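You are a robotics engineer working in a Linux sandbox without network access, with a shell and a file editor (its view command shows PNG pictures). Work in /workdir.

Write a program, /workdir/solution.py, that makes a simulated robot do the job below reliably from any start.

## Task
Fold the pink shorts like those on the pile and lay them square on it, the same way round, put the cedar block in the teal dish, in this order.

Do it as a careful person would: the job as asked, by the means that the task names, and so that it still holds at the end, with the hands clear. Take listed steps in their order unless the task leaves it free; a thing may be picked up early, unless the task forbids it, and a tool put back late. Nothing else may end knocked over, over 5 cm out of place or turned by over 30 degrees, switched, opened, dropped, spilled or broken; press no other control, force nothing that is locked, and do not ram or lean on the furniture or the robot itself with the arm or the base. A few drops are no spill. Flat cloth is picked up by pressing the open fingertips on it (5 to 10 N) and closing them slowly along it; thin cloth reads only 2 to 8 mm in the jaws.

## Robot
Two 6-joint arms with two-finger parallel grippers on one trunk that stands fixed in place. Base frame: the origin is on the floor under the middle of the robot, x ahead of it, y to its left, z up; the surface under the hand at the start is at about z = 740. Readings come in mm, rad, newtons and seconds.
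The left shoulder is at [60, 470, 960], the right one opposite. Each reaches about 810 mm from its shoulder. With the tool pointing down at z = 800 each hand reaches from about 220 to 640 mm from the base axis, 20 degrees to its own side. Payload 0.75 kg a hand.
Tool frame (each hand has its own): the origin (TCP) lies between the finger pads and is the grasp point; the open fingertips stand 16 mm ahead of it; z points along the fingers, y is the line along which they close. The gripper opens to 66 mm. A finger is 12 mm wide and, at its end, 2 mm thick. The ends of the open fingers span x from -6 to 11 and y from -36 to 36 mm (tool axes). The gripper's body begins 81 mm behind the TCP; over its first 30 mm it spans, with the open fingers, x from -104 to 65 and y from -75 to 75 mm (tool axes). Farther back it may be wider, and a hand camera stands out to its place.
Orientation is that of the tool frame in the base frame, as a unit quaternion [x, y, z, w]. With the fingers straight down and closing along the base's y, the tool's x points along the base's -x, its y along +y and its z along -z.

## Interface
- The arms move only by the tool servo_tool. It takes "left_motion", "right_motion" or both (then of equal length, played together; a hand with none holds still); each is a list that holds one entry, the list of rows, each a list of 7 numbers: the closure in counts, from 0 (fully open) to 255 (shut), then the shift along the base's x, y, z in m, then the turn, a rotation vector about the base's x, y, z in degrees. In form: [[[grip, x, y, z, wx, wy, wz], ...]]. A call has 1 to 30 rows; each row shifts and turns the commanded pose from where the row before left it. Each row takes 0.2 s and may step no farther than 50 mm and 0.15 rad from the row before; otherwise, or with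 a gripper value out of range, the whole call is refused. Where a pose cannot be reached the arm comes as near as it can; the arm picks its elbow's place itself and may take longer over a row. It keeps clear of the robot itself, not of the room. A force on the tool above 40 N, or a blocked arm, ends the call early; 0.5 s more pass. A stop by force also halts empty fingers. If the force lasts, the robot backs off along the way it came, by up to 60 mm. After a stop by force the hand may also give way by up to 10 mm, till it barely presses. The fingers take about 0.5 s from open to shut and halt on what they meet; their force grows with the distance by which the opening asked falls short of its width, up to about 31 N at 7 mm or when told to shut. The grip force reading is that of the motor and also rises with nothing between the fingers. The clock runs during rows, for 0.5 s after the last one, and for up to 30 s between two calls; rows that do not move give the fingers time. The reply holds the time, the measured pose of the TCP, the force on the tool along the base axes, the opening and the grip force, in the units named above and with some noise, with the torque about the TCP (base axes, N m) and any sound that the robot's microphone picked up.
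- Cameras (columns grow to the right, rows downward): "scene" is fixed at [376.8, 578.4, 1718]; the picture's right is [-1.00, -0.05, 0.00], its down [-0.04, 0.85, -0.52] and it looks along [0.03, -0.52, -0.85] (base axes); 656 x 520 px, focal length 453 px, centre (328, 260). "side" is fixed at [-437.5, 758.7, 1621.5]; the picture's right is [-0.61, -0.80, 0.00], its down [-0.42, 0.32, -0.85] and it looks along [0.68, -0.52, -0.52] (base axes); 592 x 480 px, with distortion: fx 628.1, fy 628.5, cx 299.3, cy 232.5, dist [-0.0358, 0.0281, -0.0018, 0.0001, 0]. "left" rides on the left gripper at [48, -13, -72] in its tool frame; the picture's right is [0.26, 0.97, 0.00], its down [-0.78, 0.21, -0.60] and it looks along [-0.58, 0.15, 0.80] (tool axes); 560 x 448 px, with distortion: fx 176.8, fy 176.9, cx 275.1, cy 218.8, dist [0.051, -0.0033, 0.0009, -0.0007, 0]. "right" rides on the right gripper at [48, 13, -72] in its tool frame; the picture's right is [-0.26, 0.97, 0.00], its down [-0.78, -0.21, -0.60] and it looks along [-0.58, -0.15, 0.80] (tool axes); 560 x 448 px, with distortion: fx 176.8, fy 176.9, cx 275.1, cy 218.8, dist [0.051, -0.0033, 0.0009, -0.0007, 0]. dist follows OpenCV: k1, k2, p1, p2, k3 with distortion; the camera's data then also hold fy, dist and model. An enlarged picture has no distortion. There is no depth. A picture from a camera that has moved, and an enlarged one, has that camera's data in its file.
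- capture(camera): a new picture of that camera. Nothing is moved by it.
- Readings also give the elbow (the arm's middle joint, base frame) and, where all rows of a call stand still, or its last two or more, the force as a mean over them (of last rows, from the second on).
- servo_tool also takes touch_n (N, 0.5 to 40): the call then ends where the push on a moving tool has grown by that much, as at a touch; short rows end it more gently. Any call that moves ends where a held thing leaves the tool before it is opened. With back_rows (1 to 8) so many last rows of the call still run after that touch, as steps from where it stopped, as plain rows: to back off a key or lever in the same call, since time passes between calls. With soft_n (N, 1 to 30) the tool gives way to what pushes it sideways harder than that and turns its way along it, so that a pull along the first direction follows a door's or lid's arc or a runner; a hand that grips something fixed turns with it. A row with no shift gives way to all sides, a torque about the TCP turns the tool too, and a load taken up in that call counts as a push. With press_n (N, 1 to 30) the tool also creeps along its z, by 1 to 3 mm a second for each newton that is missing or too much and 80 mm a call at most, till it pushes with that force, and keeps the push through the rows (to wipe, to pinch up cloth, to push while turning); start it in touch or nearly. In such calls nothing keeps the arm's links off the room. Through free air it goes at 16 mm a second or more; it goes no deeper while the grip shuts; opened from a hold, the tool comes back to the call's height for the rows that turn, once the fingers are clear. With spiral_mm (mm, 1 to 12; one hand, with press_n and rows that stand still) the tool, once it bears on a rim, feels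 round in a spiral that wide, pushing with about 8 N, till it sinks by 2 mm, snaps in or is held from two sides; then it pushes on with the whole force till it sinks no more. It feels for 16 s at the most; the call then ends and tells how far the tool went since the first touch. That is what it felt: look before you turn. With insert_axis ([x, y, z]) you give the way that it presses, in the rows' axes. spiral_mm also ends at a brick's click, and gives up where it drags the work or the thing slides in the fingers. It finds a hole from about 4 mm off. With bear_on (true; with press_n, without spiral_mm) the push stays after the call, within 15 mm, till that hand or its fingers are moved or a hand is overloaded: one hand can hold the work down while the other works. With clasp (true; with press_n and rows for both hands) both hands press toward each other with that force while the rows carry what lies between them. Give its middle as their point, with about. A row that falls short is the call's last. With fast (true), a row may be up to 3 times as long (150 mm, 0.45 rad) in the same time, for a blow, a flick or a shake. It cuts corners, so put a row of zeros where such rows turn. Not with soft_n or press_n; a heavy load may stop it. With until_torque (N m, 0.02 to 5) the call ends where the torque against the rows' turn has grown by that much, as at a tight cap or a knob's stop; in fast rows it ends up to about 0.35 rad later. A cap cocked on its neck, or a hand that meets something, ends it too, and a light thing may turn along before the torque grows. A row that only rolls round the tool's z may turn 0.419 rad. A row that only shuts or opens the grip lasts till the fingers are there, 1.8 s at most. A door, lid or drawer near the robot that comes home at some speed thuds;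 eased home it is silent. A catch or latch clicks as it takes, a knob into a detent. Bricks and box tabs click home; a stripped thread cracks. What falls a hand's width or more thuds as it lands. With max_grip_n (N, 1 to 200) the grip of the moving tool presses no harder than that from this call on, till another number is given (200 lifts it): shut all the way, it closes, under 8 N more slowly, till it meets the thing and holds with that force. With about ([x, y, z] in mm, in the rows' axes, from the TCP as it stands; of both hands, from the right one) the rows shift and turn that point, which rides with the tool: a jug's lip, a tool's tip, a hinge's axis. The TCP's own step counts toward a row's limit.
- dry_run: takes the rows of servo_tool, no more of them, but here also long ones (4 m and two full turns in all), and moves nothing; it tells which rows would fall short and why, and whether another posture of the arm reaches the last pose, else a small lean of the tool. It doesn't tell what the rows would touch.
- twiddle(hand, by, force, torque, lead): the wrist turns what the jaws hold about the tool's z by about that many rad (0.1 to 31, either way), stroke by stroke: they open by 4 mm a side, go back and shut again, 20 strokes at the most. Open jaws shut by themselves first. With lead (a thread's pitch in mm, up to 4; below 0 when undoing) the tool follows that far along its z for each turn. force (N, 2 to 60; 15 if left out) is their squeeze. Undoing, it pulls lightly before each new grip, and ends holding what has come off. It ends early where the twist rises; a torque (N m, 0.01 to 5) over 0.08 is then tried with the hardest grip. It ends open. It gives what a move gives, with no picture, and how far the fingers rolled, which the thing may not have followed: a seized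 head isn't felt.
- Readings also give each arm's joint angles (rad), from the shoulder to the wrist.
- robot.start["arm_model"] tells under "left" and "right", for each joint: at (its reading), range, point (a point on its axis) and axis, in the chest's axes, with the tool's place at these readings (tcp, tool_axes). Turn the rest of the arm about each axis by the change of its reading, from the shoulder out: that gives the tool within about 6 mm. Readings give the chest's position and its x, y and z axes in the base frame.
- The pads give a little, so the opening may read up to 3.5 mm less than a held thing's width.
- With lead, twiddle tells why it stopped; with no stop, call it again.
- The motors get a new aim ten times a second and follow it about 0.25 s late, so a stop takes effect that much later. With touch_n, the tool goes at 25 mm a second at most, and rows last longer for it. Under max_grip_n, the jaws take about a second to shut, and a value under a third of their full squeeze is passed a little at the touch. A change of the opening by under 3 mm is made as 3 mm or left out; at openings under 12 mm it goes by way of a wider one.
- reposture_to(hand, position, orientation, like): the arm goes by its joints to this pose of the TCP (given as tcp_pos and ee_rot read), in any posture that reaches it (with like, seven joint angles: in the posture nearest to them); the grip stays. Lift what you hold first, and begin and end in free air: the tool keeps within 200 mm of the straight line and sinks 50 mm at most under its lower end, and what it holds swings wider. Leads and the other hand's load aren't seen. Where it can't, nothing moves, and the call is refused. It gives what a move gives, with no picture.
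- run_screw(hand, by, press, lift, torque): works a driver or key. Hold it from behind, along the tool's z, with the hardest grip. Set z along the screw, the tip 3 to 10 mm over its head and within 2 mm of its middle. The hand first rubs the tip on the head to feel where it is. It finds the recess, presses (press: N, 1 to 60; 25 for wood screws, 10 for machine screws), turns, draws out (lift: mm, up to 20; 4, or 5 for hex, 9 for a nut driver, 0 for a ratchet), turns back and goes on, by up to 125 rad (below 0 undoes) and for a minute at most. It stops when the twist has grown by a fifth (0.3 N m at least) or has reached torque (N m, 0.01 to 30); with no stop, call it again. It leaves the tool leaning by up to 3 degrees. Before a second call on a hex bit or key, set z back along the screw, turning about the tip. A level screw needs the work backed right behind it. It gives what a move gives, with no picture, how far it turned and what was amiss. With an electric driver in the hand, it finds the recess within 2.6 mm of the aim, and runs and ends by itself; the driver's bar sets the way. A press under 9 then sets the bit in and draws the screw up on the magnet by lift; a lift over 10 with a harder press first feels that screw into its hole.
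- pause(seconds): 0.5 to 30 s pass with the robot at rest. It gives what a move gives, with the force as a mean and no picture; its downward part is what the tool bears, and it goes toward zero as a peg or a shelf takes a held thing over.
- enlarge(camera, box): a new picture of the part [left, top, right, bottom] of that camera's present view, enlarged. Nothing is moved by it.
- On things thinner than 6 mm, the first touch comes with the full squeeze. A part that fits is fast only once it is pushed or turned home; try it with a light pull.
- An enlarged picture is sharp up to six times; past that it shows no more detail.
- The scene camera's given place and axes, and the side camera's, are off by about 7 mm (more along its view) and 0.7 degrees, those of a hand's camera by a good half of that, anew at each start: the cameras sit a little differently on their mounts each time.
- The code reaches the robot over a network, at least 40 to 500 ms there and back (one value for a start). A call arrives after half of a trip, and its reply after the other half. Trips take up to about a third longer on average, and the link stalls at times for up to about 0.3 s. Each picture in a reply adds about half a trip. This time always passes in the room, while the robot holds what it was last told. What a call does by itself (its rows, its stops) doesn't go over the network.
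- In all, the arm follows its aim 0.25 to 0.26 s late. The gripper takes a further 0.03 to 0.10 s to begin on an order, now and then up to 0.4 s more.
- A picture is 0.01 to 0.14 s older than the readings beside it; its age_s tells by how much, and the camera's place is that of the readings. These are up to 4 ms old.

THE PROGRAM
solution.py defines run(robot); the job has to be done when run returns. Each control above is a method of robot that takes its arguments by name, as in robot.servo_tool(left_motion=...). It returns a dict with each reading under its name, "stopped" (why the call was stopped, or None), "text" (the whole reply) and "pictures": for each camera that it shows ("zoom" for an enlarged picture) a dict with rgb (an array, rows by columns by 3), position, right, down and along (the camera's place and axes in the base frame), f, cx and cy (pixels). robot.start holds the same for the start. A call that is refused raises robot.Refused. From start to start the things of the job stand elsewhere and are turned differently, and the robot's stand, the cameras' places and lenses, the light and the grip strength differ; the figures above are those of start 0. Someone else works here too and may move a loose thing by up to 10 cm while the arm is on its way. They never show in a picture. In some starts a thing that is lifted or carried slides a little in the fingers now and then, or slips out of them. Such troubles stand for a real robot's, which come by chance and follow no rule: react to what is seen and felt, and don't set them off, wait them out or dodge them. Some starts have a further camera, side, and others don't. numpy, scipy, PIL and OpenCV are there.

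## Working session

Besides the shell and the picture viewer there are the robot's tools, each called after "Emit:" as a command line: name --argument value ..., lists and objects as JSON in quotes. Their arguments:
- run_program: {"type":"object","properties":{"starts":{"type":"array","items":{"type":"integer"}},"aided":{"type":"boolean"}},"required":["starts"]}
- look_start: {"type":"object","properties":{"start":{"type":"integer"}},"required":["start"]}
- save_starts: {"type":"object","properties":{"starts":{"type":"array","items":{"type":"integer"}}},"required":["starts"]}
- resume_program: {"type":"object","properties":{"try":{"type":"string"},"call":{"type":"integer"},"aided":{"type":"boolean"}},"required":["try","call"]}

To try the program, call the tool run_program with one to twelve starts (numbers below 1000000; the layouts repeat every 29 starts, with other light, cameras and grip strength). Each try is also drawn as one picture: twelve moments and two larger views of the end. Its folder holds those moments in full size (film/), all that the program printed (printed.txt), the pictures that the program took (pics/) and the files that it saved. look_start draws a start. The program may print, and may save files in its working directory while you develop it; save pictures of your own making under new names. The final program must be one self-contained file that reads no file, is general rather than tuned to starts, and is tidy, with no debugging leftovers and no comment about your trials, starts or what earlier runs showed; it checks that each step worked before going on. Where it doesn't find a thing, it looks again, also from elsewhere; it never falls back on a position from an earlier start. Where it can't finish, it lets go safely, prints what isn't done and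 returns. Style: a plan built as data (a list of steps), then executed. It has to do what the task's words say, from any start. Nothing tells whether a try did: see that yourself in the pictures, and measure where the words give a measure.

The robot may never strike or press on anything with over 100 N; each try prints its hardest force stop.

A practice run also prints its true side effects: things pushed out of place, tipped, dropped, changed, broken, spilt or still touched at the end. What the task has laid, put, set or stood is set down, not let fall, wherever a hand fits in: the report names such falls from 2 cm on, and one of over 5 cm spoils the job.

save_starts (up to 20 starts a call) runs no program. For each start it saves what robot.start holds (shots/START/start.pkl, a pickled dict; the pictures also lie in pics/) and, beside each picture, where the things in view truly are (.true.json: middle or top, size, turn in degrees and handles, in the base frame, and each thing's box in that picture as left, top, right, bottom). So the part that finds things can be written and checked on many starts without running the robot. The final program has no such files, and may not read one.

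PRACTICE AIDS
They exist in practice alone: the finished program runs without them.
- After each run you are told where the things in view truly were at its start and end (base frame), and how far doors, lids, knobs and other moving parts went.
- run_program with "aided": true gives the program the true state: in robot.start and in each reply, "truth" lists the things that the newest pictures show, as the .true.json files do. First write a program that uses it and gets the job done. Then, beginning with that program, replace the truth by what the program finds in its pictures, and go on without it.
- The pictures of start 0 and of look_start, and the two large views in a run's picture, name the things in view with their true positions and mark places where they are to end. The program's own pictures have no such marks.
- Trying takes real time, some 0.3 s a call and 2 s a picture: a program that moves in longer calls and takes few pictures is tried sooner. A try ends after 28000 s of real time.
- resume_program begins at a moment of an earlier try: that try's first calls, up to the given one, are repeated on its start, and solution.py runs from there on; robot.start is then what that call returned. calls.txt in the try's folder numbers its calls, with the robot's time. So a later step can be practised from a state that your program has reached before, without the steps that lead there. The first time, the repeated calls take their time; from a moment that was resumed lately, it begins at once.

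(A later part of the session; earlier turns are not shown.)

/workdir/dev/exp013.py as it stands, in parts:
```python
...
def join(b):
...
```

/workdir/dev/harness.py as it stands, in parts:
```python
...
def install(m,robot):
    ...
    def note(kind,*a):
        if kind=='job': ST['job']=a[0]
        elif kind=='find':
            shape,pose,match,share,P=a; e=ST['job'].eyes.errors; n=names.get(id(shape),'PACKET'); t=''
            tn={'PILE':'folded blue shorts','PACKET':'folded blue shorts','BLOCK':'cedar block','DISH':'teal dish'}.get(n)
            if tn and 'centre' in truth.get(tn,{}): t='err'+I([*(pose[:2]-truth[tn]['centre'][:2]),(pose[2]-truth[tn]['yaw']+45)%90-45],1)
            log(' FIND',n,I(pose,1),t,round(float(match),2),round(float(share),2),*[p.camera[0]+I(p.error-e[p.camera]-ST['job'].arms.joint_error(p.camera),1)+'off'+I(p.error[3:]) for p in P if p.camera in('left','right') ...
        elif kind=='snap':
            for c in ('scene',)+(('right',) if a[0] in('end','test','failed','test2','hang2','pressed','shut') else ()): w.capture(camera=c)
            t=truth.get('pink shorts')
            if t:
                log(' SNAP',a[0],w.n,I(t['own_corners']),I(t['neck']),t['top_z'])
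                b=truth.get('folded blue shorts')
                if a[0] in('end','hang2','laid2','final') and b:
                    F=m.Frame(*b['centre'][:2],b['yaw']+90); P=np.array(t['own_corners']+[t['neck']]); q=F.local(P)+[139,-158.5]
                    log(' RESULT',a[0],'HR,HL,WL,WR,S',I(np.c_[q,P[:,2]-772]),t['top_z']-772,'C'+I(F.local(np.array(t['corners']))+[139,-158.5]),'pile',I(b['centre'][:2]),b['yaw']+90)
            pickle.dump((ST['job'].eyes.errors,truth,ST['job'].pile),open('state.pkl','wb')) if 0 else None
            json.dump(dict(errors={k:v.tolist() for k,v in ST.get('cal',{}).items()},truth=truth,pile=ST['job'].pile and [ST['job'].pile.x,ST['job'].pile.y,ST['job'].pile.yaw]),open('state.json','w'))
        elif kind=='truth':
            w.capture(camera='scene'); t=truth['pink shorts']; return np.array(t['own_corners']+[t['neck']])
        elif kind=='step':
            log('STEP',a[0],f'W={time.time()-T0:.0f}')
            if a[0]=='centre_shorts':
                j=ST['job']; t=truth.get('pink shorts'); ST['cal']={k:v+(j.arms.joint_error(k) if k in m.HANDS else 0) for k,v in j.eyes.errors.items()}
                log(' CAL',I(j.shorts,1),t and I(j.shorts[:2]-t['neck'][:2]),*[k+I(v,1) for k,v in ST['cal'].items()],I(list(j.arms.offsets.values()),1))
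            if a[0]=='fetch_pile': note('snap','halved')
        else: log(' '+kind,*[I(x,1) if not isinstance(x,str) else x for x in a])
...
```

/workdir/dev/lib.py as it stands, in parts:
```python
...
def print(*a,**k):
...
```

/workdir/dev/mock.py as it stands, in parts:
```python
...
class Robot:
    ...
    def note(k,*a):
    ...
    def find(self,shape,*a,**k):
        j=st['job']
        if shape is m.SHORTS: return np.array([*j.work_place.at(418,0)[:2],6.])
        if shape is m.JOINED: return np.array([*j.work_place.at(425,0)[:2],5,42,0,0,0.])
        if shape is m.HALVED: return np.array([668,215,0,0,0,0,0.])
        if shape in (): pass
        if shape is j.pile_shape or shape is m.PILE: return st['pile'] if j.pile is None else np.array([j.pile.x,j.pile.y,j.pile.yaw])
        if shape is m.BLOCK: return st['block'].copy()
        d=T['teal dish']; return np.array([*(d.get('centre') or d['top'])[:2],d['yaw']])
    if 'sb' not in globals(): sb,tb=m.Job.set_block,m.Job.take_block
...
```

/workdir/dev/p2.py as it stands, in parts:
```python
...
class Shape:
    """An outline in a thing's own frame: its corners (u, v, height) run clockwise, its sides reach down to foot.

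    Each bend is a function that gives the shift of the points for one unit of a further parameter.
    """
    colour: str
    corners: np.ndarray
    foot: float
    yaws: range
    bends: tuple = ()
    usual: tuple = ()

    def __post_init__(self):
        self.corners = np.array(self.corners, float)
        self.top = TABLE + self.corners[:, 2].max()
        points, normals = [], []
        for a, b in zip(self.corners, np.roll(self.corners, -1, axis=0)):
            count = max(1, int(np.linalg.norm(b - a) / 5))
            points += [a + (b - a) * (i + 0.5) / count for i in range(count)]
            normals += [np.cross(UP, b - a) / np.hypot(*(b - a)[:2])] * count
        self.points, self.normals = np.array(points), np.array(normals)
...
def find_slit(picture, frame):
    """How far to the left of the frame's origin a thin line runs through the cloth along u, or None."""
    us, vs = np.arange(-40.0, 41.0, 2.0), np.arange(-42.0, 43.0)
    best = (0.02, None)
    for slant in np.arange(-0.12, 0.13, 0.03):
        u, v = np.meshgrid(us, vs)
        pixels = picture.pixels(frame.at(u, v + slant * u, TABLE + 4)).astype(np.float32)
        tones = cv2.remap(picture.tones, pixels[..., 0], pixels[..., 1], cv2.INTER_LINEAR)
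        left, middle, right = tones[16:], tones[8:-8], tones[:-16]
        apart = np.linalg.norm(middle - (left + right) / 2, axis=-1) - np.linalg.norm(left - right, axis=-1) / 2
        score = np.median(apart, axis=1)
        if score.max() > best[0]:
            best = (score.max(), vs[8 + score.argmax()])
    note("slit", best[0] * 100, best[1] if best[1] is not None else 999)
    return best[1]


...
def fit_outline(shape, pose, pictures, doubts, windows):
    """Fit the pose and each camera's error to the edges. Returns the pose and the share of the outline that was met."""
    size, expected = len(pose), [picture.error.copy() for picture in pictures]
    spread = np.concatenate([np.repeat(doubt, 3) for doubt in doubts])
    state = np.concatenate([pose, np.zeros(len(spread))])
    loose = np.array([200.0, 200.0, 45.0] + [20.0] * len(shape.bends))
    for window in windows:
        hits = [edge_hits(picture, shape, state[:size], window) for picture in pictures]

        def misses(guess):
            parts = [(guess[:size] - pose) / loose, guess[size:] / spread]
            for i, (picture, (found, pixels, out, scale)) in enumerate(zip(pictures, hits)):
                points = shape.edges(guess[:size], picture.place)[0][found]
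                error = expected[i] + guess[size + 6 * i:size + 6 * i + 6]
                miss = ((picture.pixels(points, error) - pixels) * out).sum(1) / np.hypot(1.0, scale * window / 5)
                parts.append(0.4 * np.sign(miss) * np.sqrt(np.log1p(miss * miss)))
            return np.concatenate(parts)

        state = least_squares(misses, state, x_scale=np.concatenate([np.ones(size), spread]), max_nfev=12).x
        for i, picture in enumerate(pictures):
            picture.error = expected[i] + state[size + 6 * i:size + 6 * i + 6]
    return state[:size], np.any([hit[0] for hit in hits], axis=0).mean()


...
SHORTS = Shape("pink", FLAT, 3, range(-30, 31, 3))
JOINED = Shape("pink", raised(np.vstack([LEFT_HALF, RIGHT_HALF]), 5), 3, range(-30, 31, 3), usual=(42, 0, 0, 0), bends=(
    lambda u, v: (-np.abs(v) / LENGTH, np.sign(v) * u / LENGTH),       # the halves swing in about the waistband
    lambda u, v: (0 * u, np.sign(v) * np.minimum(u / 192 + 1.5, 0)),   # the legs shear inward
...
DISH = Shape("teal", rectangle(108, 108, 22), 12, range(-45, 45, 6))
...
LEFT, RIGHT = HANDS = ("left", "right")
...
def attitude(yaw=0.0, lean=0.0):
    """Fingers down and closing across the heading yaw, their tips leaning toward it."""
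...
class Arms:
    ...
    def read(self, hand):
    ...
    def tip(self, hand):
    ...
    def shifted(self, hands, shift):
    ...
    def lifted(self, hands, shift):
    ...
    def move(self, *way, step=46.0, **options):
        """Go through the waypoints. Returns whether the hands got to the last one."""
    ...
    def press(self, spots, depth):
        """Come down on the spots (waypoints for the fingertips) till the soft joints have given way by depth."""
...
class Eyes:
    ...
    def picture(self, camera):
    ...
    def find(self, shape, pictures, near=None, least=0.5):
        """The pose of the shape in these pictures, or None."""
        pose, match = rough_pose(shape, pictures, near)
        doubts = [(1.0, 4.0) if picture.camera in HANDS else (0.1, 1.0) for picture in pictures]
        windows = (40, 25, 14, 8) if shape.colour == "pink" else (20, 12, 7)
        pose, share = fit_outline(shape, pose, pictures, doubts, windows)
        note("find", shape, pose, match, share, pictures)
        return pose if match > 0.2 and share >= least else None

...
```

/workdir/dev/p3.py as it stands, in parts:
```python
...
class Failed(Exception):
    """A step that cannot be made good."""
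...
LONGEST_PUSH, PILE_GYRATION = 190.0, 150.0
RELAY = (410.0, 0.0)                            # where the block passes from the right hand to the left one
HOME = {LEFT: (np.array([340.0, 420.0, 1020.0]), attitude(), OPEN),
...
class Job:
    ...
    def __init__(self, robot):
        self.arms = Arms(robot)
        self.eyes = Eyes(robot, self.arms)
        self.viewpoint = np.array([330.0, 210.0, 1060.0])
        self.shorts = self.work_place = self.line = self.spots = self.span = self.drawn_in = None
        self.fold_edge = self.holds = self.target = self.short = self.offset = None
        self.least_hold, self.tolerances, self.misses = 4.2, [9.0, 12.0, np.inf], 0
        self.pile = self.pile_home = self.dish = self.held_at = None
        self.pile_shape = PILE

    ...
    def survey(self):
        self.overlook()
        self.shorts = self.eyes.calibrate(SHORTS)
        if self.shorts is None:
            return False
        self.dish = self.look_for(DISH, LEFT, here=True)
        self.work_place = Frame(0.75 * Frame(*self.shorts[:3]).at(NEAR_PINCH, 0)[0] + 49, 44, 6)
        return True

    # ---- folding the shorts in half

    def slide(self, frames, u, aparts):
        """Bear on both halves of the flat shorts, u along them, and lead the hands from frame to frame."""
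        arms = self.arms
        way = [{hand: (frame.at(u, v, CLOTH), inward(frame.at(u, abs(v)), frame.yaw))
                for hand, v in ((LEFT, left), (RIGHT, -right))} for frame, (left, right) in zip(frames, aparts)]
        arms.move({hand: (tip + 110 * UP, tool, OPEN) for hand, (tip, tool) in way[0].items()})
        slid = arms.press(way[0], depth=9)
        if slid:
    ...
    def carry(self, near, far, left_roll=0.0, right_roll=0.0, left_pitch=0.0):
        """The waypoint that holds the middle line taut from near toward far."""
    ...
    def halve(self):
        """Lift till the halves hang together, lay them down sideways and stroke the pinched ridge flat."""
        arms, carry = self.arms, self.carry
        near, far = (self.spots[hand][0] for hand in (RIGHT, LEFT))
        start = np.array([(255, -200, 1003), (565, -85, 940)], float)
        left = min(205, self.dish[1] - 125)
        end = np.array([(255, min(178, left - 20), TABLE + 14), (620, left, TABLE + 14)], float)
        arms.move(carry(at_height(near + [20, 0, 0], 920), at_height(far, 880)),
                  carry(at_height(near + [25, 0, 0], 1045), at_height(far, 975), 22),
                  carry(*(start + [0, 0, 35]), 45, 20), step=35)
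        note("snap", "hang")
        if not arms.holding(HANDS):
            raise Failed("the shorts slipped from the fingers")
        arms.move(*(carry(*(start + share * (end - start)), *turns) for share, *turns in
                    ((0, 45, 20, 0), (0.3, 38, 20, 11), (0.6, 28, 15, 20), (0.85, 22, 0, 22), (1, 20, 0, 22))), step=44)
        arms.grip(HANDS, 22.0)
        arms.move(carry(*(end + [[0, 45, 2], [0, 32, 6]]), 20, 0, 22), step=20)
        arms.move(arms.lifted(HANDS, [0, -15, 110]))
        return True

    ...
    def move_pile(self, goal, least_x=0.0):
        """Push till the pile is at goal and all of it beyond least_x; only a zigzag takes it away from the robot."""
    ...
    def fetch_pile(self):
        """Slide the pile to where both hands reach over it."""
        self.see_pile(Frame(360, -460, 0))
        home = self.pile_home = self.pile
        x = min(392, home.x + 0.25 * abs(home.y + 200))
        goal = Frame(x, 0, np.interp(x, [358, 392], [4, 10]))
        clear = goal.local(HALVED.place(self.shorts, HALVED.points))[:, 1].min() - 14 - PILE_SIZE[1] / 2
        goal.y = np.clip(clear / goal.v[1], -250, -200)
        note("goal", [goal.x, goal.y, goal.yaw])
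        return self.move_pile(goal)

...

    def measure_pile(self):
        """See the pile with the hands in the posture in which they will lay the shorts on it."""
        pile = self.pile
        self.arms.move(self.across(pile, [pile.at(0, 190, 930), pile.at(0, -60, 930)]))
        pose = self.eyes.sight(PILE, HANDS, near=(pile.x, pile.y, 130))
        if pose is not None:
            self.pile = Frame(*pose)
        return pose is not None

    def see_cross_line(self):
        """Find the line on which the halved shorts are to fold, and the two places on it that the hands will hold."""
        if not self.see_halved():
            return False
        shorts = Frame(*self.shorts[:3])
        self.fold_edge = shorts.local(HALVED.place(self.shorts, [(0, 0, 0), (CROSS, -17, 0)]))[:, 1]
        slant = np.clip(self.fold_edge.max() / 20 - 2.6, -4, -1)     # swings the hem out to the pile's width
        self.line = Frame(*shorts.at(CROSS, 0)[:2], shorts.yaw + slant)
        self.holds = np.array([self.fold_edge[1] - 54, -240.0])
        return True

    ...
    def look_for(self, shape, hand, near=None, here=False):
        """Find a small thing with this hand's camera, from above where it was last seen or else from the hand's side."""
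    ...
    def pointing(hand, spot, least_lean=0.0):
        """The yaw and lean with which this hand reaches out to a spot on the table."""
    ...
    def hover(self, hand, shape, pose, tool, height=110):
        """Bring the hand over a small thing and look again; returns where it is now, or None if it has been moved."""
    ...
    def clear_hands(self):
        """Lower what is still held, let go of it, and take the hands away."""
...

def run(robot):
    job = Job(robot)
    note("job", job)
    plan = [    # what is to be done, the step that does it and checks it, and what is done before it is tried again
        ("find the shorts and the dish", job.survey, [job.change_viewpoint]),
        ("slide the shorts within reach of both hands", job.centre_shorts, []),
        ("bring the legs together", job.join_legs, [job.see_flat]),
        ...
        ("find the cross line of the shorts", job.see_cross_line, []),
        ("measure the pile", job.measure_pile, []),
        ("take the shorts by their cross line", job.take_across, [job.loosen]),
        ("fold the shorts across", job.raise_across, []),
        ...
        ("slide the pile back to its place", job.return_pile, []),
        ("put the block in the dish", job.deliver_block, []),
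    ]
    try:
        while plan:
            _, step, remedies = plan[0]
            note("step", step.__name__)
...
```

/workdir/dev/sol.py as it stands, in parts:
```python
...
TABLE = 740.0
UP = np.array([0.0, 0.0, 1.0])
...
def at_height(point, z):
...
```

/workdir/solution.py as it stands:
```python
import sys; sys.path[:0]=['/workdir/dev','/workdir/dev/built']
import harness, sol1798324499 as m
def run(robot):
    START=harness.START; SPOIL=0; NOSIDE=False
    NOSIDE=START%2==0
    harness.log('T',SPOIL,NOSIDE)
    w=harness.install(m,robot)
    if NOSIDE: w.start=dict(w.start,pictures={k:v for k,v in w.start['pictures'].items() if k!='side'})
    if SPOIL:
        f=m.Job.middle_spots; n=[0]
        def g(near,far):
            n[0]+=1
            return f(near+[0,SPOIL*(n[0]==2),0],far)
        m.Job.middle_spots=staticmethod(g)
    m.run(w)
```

```bash
cd /workdir/dev; python3 - <<'E'
def rep(a,b):
    global s
    assert s.count(a)==1,(s.count(a),a); s=s.replace(a,b)
s=open('p2.py').read()
rep('''    Each bend is a function that gives the shift of the points for one unit of a further parameter.
''','''    Each bend is a function that gives the shift of the points for one unit of a further parameter, which lies about
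    give away from its usual value.
''')
rep('''    usual: tuple = ()
''','''    usual: tuple = ()
    give: float = 20.0
''')
rep("[20.0] * len(shape.bends))","[shape.give] * len(shape.bends))")
rep('''3, range(-30, 31, 3), usual=(42, 0, 0, 0), bends=(''','''3, range(-30, 31, 3),
               usual=(42, 9, 0, -7), give=3.5, bends=(''')
rep("np.arange(-42.0, 43.0)","np.arange(-54.0, 55.0)")
rep("[(1.0, 4.0) if picture.camera in HANDS","[(0.7, 3.0) if picture.camera in HANDS")
open('p2.py','w').write(s)

s=open('p3.py').read()
rep('''RELAY = (410.0''','''DISH_CLEAR = 350.0                              # how far to the left the dish leaves room for the shorts
RELAY = (410.0''')
rep("self.pile = self.pile_home = self.dish = self.held_at = None","self.pile = self.pile_home = self.dish = self.dish_home = self.held_at = None")
rep('''        self.dish = self.look_for(DISH, LEFT, here=True)
''','''        self.dish = self.dish_home = self.look_for(DISH, LEFT, here=True)
''')
rep('''    # ---- folding the shorts in half
''','''    # ---- sliding the dish

    def slide_dish(self, y):
        """Bear on the floor of the dish and slide it sideways to y, unless it is there already."""
        arms = self.arms
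        if abs(self.dish[1] - y) > 20:
            tool = attitude(*self.pointing(LEFT, np.array([self.dish[0], min(self.dish[1], y)])))
            dish = self.hover(LEFT, DISH, self.dish, tool)
            if dish is not None and arms.press({LEFT: (at_height(dish, TABLE + 4), tool, 30.0)}, depth=8):
                arms.move(arms.shifted([LEFT], [0, y - dish[1] + np.sign(y - dish[1]) * 6, 0]), step=15)
            arms.move(arms.lifted([LEFT], 90 * UP))
            self.dish = self.look_for(DISH, LEFT, self.dish)
        return abs(self.dish[1] - y) <= 20

    def clear_dish(self):
        return self.slide_dish(max(self.dish[1], DISH_CLEAR))

    def return_dish(self):
        return self.dish is None or self.dish_home[1] > DISH_CLEAR - 20 or self.slide_dish(self.dish_home[1])

    # ---- folding the shorts in half
''')
rep('''        left = min(205, self.dish[1] - 125)
        end = np.array([(255, min(178, left - 20), TABLE + 14), (620, left, TABLE + 14)], float)
''','''        end = np.array([(255, 178, TABLE + 14), (620, 205, TABLE + 14)], float)
''')
rep('''        arms.move(*(carry(*(start + share * (end - start)), *turns) for share, *turns in
                    ((0, 45, 20, 0), (0.3, 38, 20, 11), (0.6, 28, 15, 20), (0.85, 22, 0, 22), (1, 20, 0, 22))), step=44)
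''','''        way = [carry(*(start + share * (end - start)), *turns) for share, *turns in
               ((0, 45, 20, 0), (0.3, 38, 20, 11), (0.6, 28, 15, 20), (0.85, 22, 0, 22), (1, 20, 0, 22))]
        if not arms.move(*way, step=44):
            arms.move(way[-1], step=30)
        if max(arms.tip(hand)[2] for hand in HANDS) > TABLE + 60:
            raise Failed("the halved shorts cannot be laid down")
''')
a=s.index('    def measure_pile(self):'); b=s.index('    def see_cross_line(self):'); s=s[:a]+s[b:]
rep('''        ("measure the pile", job.measure_pile, []),
''','')
rep("np.clip(self.fold_edge.max() / 20 - 2.6, -4, -1) ","np.clip(self.fold_edge.max() / 7 - 2, -4, 1)     ")
rep('''        home = self.pile_home
        self.move_pile(''','''        home = self.pile_home
        if home is None:
            return True
        self.move_pile(''')
rep('''        ("slide the shorts within reach''','''        ("slide the dish aside if it is in the way", job.clear_dish, []),
        ("slide the shorts within reach''')
rep('''        ("put the block in''','''        ("slide the dish back to its place", job.return_dish, []),
        ("put the block in''')
a=s.index('    try:\n        while plan:')
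s=s[:a]+'''    undone, stuck = [], False
    for name, step, remedies in plan:
        puts_back = step in (job.return_pile, job.return_dish)      # these are done whatever went before
        if (stuck and not puts_back) or not attempt(job, name, step, remedies):
            undone.append(name)
            stuck = stuck or not puts_back
    note("snap", "final")
    job.clear_hands()
    if undone:
        print("Not done: " + "; ".join(undone) + ".")
'''
rep('''def run(robot):''','''def attempt(job, name, step, remedies):
    """Try a step up to three times; if it can't be done, let go and tell why."""
    note("step", step.__name__)
    try:
        for tries_left in (2, 1, 0):
            if step():
                return True
            if tries_left:
                for remedy in remedies:
                    remedy()
        raise Failed("three tries did not do it")
    except (Failed, job.arms.robot.Refused) as trouble:
        print(f"Could not {name}: {trouble}.")
        note("snap", "failed")
        job.clear_hands()
        return False


def run(robot):''')
rep('''        home = self.pile_home = self.pile
''','''        home = self.pile_home = self.pile_home or self.pile
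''')
open('p3.py','w').write(s)
s=open('harness.py').read()
rep("if a[0]=='centre_shorts':","if a[0]=='clear_dish':")
open('harness.py','w').write(s)
s=open('mock.py').read()
rep("d=T['teal dish']; return np.array([*(d.get('centre') or d['top'])[:2],d['yaw']])","d=T['teal dish']; p=np.array([*(d.get('centre') or d['top'])[:2],d['yaw']],float); f=sys._getframe(2)\n        if f.f_code.co_name=='slide_dish' and sys._getframe(1).f_code.co_name=='look_for': st['dy']=f.f_locals['y']\n        p[1]=st.get('dy',p[1]); return p")
open('mock.py','w').write(s)
E
cd ..; bash dev/mk.sh "NOSIDE=START%2==0"; python3 dev/mock.py 1 15 17 19 25 5 2>&1 | cut -c1-150
```

```text
start 1 time 247
  reach take_middle 715 left -1 [635.0, 83.0, 728.0] [0.68, -0.14, -0.72]
  reach take_middle 715 left -1 [635.0, 83.0, 728.0] [0.68, -0.14, -0.72]
start 15 time 251
  reach take_middle 715 left -1 [635.0, 83.0, 728.0] [0.68, -0.14, -0.72]
  reach take_middle 715 left -1 [635.0, 83.0, 728.0] [0.68, -0.14, -0.72]
start 17 time 251
  reach take_middle 715 left -1 [635.0, 83.0, 728.0] [0.68, -0.14, -0.72]
  reach take_middle 715 left -1 [635.0, 83.0, 728.0] [0.68, -0.14, -0.72]
start 19 time 248
start 25 time 246
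start 5 time 192
```

Emit:
run_program --starts '[247,249,233,257,245,252,238,241,258,232,251,255]' --aided true

```text
start 247: the program ran to its end; ended at 311 s after 255 calls; force stops 0; side effects: none; picture: runs/040_start247/film.png
truly, at the start (base frame, mm): pink shorts middle [476.0, -60.0, 743.0], its own corners (two of the hem, then the upper outer ends) [[238.0, -377.0, 746.0], [238.0, 257.0, 746.0], [718.0, 139.0, 746.0], [717.0, -255.0, 750.0]], the middle of its top edge [718.0, -60.0, 743.0], 100% lying open; cedar block middle [716.0, -347.0, 751.0], turned -123.0 degrees; teal dish top [614.0, 294.0, 744.0], turned -87.0 degrees; folded blue shorts middle [398.0, -549.0, 764.0], turned -85.0 degrees; folded yellow shorts middle [404.0, -554.0, 748.0], turned -88.0 degrees; teal dish middle [614.0, 294.0, 751.0], turned -87.0 degrees
truly, at the end (base frame, mm): pink shorts middle [400.0, -532.0, 782.0], its own corners (two of the hem, then the upper outer ends) [[486.0, -686.0, 772.0], [484.0, -703.0, 778.0], [546.0, -560.0, 768.0], [534.0, -591.0, 786.0]], the middle of its top edge [530.0, -394.0, 791.0], 30% lying open; cedar block middle [629.0, 297.0, 755.0], turned -16.0 degrees; teal dish top [623.0, 303.0, 744.0], turned -89.0 degrees; folded blue shorts middle [405.0, -546.0, 764.0], turned -84.0 degrees; folded yellow shorts middle [414.0, -545.0, 748.0], turned -87.0 degrees; teal dish middle [623.0, 303.0, 751.0], turned -89.0 degrees

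start 249: the program ran to its end; ended at 325 s after 236 calls; force stops 0; side effects: none; picture: runs/040_start249/film.png
truly, at the start (base frame, mm): pink shorts middle [476.0, -60.0, 743.0], its own corners (two of the hem, then the upper outer ends) [[238.0, -377.0, 746.0], [238.0, 257.0, 746.0], [718.0, 139.0, 746.0], [717.0, -255.0, 750.0]], the middle of its top edge [718.0, -60.0, 743.0], 100% lying open; cedar block middle [753.0, -406.0, 751.0], turned -19.0 degrees; teal dish top [595.0, 275.0, 744.0], turned -90.0 degrees; teal dish middle [595.0, 275.0, 751.0], turned -90.0 degrees; folded blue shorts middle [401.0, -538.0, 764.0], turned -88.0 degrees; folded yellow shorts middle [408.0, -543.0, 748.0], turned -91.0 degrees
truly, at the end (base frame, mm): pink shorts middle [403.0, -524.0, 782.0], its own corners (two of the hem, then the upper outer ends) [[467.0, -671.0, 773.0], [487.0, -695.0, 763.0], [536.0, -592.0, 769.0], [542.0, -551.0, 801.0]], the middle of its top edge [535.0, -395.0, 775.0], 31% lying open; cedar block middle [602.0, 275.0, 755.0], turned 160.0 degrees; teal dish top [603.0, 281.0, 744.0], turned -89.0 degrees; folded blue shorts middle [402.0, -540.0, 764.0], turned -86.0 degrees; folded yellow shorts middle [411.0, -539.0, 748.0], turned -89.0 degrees; teal dish middle [603.0, 281.0, 751.0], turned -89.0 degrees

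start 233: the program ran to its end; ended at 366 s after 251 calls; force stops 0; side effects: none; picture: runs/040_start233/film.png
truly, at the start (base frame, mm): pink shorts middle [426.0, -10.0, 743.0], its own corners (two of the hem, then the upper outer ends) [[188.0, -327.0, 746.0], [188.0, 307.0, 746.0], [668.0, 189.0, 746.0], [667.0, -205.0, 750.0]], the middle of its top edge [668.0, -10.0, 743.0], 100% lying open; cedar block middle [546.0, -484.0, 751.0], turned 44.0 degrees; teal dish top [602.0, 303.0, 744.0], turned -94.0 degrees; teal dish middle [602.0, 303.0, 751.0], turned -94.0 degrees; folded blue shorts middle [329.0, -504.0, 764.0], turned -86.0 degrees; folded yellow shorts middle [336.0, -509.0, 748.0], turned -88.0 degrees
truly, at the end (base frame, mm): pink shorts middle [354.0, -484.0, 783.0], its own corners (two of the hem, then the upper outer ends) [[423.0, -657.0, 764.0], [450.0, -659.0, 762.0], [483.0, -535.0, 773.0], [493.0, -514.0, 791.0]], the middle of its top edge [474.0, -345.0, 774.0], 30% lying open; cedar block middle [612.0, 315.0, 755.0], turned 164.0 degrees; teal dish top [608.0, 317.0, 744.0], turned -92.0 degrees; folded blue shorts middle [364.0, -499.0, 764.0], turned -89.0 degrees; folded yellow shorts middle [372.0, -498.0, 748.0], turned -92.0 degrees; teal dish middle [608.0, 317.0, 751.0], turned -92.0 degrees

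start 257: the program ran to its end; ended at 308 s after 255 calls; force stops 0; side effects: none; picture: runs/040_start257/film.png
truly, at the start (base frame, mm): pink shorts middle [426.0, -10.0, 743.0], its own corners (two of the hem, then the upper outer ends) [[188.0, -327.0, 746.0], [188.0, 307.0, 746.0], [668.0, 189.0, 746.0], [667.0, -205.0, 750.0]], the middle of its top edge [668.0, -10.0, 743.0], 100% lying open; cedar block middle [612.0, -456.0, 751.0], turned -160.0 degrees; teal dish top [645.0, 327.0, 744.0], turned -125.0 degrees; folded blue shorts middle [339.0, -521.0, 764.0], turned -89.0 degrees
truly, at the end (base frame, mm): pink shorts middle [329.0, -485.0, 782.0], its own corners (two of the hem, then the upper outer ends) [[372.0, -644.0, 773.0], [381.0, -673.0, 775.0], [477.0, -550.0, 771.0], [478.0, -533.0, 792.0]], the middle of its top edge [477.0, -353.0, 768.0], 31% lying open; cedar block middle [651.0, 335.0, 755.0], turned -13.0 degrees; teal dish top [649.0, 338.0, 744.0], turned -126.0 degrees; folded blue shorts middle [336.0, -512.0, 764.0], turned -90.0 degrees; folded yellow shorts middle [346.0, -509.0, 748.0], turned -93.0 degrees; teal dish middle [649.0, 338.0, 751.0], turned -126.0 degrees

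start 245: the program ran to its end; ended at 296 s after 198 calls; force stops 0; side effects: none; picture: runs/040_start245/film.png
truly, at the start (base frame, mm): pink shorts middle [426.0, 40.0, 743.0], its own corners (two of the hem, then the upper outer ends) [[188.0, -277.0, 746.0], [188.0, 357.0, 746.0], [668.0, 239.0, 746.0], [667.0, -155.0, 750.0]], the middle of its top edge [668.0, 40.0, 743.0], 100% lying open; cedar block middle [713.0, -258.0, 751.0], turned -162.0 degrees; teal dish top [604.0, 438.0, 744.0], turned -128.0 degrees; folded blue shorts middle [313.0, -469.0, 764.0], turned -90.0 degrees; folded yellow shorts middle [319.0, -475.0, 748.0], turned -93.0 degrees; teal dish middle [604.0, 438.0, 751.0], turned -128.0 degrees
truly, at the end (base frame, mm): pink shorts middle [339.0, -447.0, 782.0], its own corners (two of the hem, then the upper outer ends) [[402.0, -613.0, 771.0], [421.0, -628.0, 763.0], [477.0, -495.0, 773.0], [483.0, -474.0, 793.0]], the middle of its top edge [464.0, -305.0, 774.0], 30% lying open; cedar block middle [602.0, 435.0, 755.0], turned -4.0 degrees; teal dish top [604.0, 438.0, 744.0], turned -128.0 degrees; folded blue shorts middle [350.0, -456.0, 764.0], turned -89.0 degrees; folded yellow shorts middle [358.0, -449.0, 748.0], turned -91.0 degrees; teal dish middle [604.0, 438.0, 751.0], turned -128.0 degrees

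start 252: the program ran to its end; ended at 235 s after 187 calls; force stops 0; side effects: none; picture: runs/040_start252/film.png
truly, at the start (base frame, mm): pink shorts middle [426.0, 40.0, 743.0], its own corners (two of the hem, then the upper outer ends) [[188.0, -277.0, 746.0], [188.0, 357.0, 746.0], [668.0, 239.0, 746.0], [667.0, -155.0, 750.0]], the middle of its top edge [668.0, 40.0, 743.0], 100% lying open; cedar block middle [567.0, -467.0, 751.0], turned -115.0 degrees; teal dish top [473.0, 408.0, 744.0], turned -109.0 degrees; folded blue shorts middle [316.0, -457.0, 764.0], turned -90.0 degrees; folded yellow shorts middle [322.0, -463.0, 748.0], turned -92.0 degrees; teal dish middle [473.0, 408.0, 751.0], turned -109.0 degrees
truly, at the end (base frame, mm): pink shorts middle [346.0, -436.0, 782.0], its own corners (two of the hem, then the upper outer ends) [[393.0, -614.0, 766.0], [419.0, -609.0, 749.0], [456.0, -507.0, 777.0], [472.0, -486.0, 796.0]], the middle of its top edge [480.0, -314.0, 774.0], 30% lying open; cedar block middle [473.0, 407.0, 755.0], turned -8.0 degrees; teal dish top [473.0, 408.0, 744.0], turned -109.0 degrees; folded blue shorts middle [342.0, -451.0, 764.0], turned -92.0 degrees; folded yellow shorts middle [351.0, -448.0, 748.0], turned -95.0 degrees; teal dish middle [473.0, 408.0, 751.0], turned -109.0 degrees

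start 238: the program ran to its end; ended at 315 s after 202 calls; force stops 0; side effects: none; picture: runs/040_start238/film.png
truly, at the start (base frame, mm): pink shorts middle [476.0, 40.0, 743.0], its own corners (two of the hem, then the upper outer ends) [[238.0, -277.0, 746.0], [238.0, 357.0, 746.0], [718.0, 239.0, 746.0], [717.0, -155.0, 750.0]], the middle of its top edge [718.0, 40.0, 743.0], 100% lying open; cedar block middle [620.0, -338.0, 751.0], turned -118.0 degrees; teal dish top [611.0, 401.0, 744.0], turned -87.0 degrees; teal dish middle [611.0, 401.0, 751.0], turned -87.0 degrees; folded blue shorts middle [372.0, -458.0, 764.0], turned -83.0 degrees; folded yellow shorts middle [379.0, -463.0, 748.0], turned -85.0 degrees
truly, at the end (base frame, mm): pink shorts middle [373.0, -429.0, 781.0], its own corners (two of the hem, then the upper outer ends) [[448.0, -597.0, 772.0], [448.0, -601.0, 782.0], [526.0, -447.0, 772.0], [515.0, -480.0, 784.0]], the middle of its top edge [505.0, -285.0, 791.0], 30% lying open; cedar block middle [612.0, 402.0, 755.0], turned -9.0 degrees; teal dish top [611.0, 401.0, 744.0], turned -87.0 degrees; folded blue shorts middle [379.0, -444.0, 764.0], turned -82.0 degrees; folded yellow shorts middle [389.0, -438.0, 748.0], turned -85.0 degrees; teal dish middle [611.0, 401.0, 751.0], turned -87.0 degrees

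start 241: the program ran to its end; ended at 100 s after 87 calls; force stops 0; side effects: none; picture: runs/040_start241/film.png
truly, at the start (base frame, mm): pink shorts middle [426.0, -10.0, 743.0], its own corners (two of the hem, then the upper outer ends) [[188.0, -327.0, 746.0], [188.0, 307.0, 746.0], [668.0, 189.0, 746.0], [667.0, -205.0, 750.0]], the middle of its top edge [668.0, -10.0, 743.0], 100% lying open; cedar block middle [594.0, -419.0, 751.0], turned 57.0 degrees; teal dish top [430.0, 363.0, 744.0], turned -94.0 degrees; teal dish middle [430.0, 363.0, 751.0], turned -94.0 degrees
truly, at the end (base frame, mm): pink shorts middle [395.0, 50.0, 744.0], its own corners (two of the hem, then the upper outer ends) [[163.0, -177.0, 741.0], [121.0, 283.0, 735.0], [614.0, 260.0, 745.0], [641.0, -131.0, 749.0]], the middle of its top edge [633.0, 63.0, 746.0], 90% lying open; cedar block middle [594.0, -419.0, 751.0], turned 57.0 degrees; teal dish top [430.0, 363.0, 744.0], turned -94.0 degrees; folded blue shorts middle [335.0, -496.0, 764.0], turned -84.0 degrees; folded yellow shorts middle [341.0, -501.0, 748.0], turned -87.0 degrees; teal dish middle [430.0, 363.0, 751.0], turned -94.0 degrees
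Could not take the shorts by their middle line: the shorts are not to be seen with their legs together.
Not done: take the shorts by their middle line; fold the shorts in half; find the halved shorts; slide the pile within reach of both hands; find the cross line of the shorts; take the shorts by their cross line; fold the shorts across; lay the shorts square on the pile; let go of the shorts; check the folded shorts; put the block in the dish.

start 258: the program ran to its end; ended at 308 s after 189 calls; force stops 0; side effects: none; picture: runs/040_start258/film.png
truly, at the start (base frame, mm): pink shorts middle [476.0, -10.0, 743.0], its own corners (two of the hem, then the upper outer ends) [[238.0, -327.0, 746.0], [238.0, 307.0, 746.0], [718.0, 189.0, 746.0], [717.0, -205.0, 750.0]], the middle of its top edge [718.0, -10.0, 743.0], 100% lying open; cedar block middle [635.0, -452.0, 751.0], turned -126.0 degrees; teal dish top [624.0, 378.0, 744.0], turned -103.0 degrees; folded blue shorts middle [413.0, -486.0, 764.0], turned -89.0 degrees; folded yellow shorts middle [419.0, -491.0, 748.0], turned -91.0 degrees
truly, at the end (base frame, mm): pink shorts middle [406.0, -470.0, 781.0], its own corners (two of the hem, then the upper outer ends) [[484.0, -634.0, 765.0], [481.0, -646.0, 773.0], [540.0, -513.0, 773.0], [538.0, -535.0, 787.0]], the middle of its top edge [545.0, -339.0, 789.0], 30% lying open; cedar block middle [661.0, 435.0, 755.0], turned -2.0 degrees; teal dish top [650.0, 440.0, 744.0], turned -103.0 degrees; folded blue shorts middle [407.0, -488.0, 764.0], turned -86.0 degrees; folded yellow shorts middle [416.0, -487.0, 748.0], turned -89.0 degrees; teal dish middle [650.0, 440.0, 751.0], turned -103.0 degrees

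start 232: the program ran to its end; ended at 253 s after 186 calls; force stops 0; side effects: none; picture: runs/040_start232/film.png
truly, at the start (base frame, mm): pink shorts middle [426.0, 90.0, 743.0], its own corners (two of the hem, then the upper outer ends) [[188.0, -227.0, 746.0], [188.0, 407.0, 746.0], [668.0, 289.0, 746.0], [667.0, -105.0, 750.0]], the middle of its top edge [668.0, 90.0, 743.0], 100% lying open; cedar block middle [622.0, -364.0, 751.0], turned 84.0 degrees; teal dish top [558.0, 427.0, 744.0], turned -95.0 degrees; folded blue shorts middle [311.0, -415.0, 764.0], turned -91.0 degrees; folded yellow shorts middle [317.0, -420.0, 748.0], turned -94.0 degrees; teal dish middle [558.0, 427.0, 751.0], turned -95.0 degrees
truly, at the end (base frame, mm): pink shorts middle [334.0, -398.0, 781.0], its own corners (two of the hem, then the upper outer ends) [[389.0, -570.0, 773.0], [397.0, -584.0, 775.0], [465.0, -463.0, 773.0], [471.0, -450.0, 795.0]], the middle of its top edge [481.0, -272.0, 775.0], 31% lying open; cedar block middle [556.0, 426.0, 755.0], turned 174.0 degrees; teal dish top [558.0, 427.0, 744.0], turned -95.0 degrees; folded blue shorts middle [344.0, -417.0, 764.0], turned -92.0 degrees; folded yellow shorts middle [353.0, -417.0, 748.0], turned -95.0 degrees; teal dish middle [558.0, 427.0, 751.0], turned -95.0 degrees

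start 251: the program ran to its end; ended at 266 s after 209 calls; force stops 0; side effects: none; picture: runs/040_start251/film.png
truly, at the start (base frame, mm): pink shorts middle [476.0, -60.0, 743.0], its own corners (two of the hem, then the upper outer ends) [[238.0, -377.0, 746.0], [238.0, 257.0, 746.0], [718.0, 139.0, 746.0], [717.0, -255.0, 750.0]], the middle of its top edge [718.0, -60.0, 743.0], 100% lying open; cedar block middle [721.0, -427.0, 751.0], turned -169.0 degrees; teal dish top [585.0, 321.0, 744.0], turned -84.0 degrees; folded blue shorts middle [391.0, -545.0, 764.0], turned -83.0 degrees; folded yellow shorts middle [398.0, -550.0, 748.0], turned -86.0 degrees; teal dish middle [585.0, 321.0, 751.0], turned -84.0 degrees
truly, at the end (base frame, mm): pink shorts middle [398.0, -522.0, 782.0], its own corners (two of the hem, then the upper outer ends) [[471.0, -669.0, 764.0], [499.0, -678.0, 762.0], [519.0, -561.0, 773.0], [538.0, -577.0, 794.0]], the middle of its top edge [524.0, -381.0, 786.0], 30% lying open; cedar block middle [588.0, 337.0, 755.0], turned -15.0 degrees; teal dish top [587.0, 339.0, 744.0], turned -83.0 degrees; folded blue shorts middle [398.0, -531.0, 764.0], turned -87.0 degrees; folded yellow shorts middle [406.0, -530.0, 748.0], turned -90.0 degrees; teal dish middle [587.0, 339.0, 751.0], turned -83.0 degrees

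start 255: the program ran to its end; ended at 349 s after 224 calls; force stops 0; side effects: none; picture: runs/040_start255/film.png
truly, at the start (base frame, mm): pink shorts middle [426.0, -60.0, 743.0], its own corners (two of the hem, then the upper outer ends) [[188.0, -377.0, 746.0], [188.0, 257.0, 746.0], [668.0, 139.0, 746.0], [667.0, -255.0, 750.0]], the middle of its top edge [668.0, -60.0, 743.0], 100% lying open; cedar block middle [629.0, -427.0, 751.0], turned 170.0 degrees; teal dish top [586.0, 275.0, 744.0], turned -64.0 degrees; teal dish middle [586.0, 275.0, 751.0], turned -64.0 degrees; folded blue shorts middle [380.0, -547.0, 764.0], turned -93.0 degrees
truly, at the end (base frame, mm): pink shorts middle [378.0, -528.0, 781.0], its own corners (two of the hem, then the upper outer ends) [[406.0, -658.0, 773.0], [453.0, -697.0, 765.0], [509.0, -593.0, 773.0], [524.0, -580.0, 792.0]], the middle of its top edge [528.0, -403.0, 774.0], 31% lying open; cedar block middle [589.0, 283.0, 755.0], turned -20.0 degrees; teal dish top [592.0, 286.0, 744.0], turned -61.0 degrees; folded blue shorts middle [387.0, -541.0, 764.0], turned -94.0 degrees; folded yellow shorts middle [395.0, -541.0, 748.0], turned -96.0 degrees; teal dish middle [592.0, 286.0, 751.0], turned -61.0 degrees
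```

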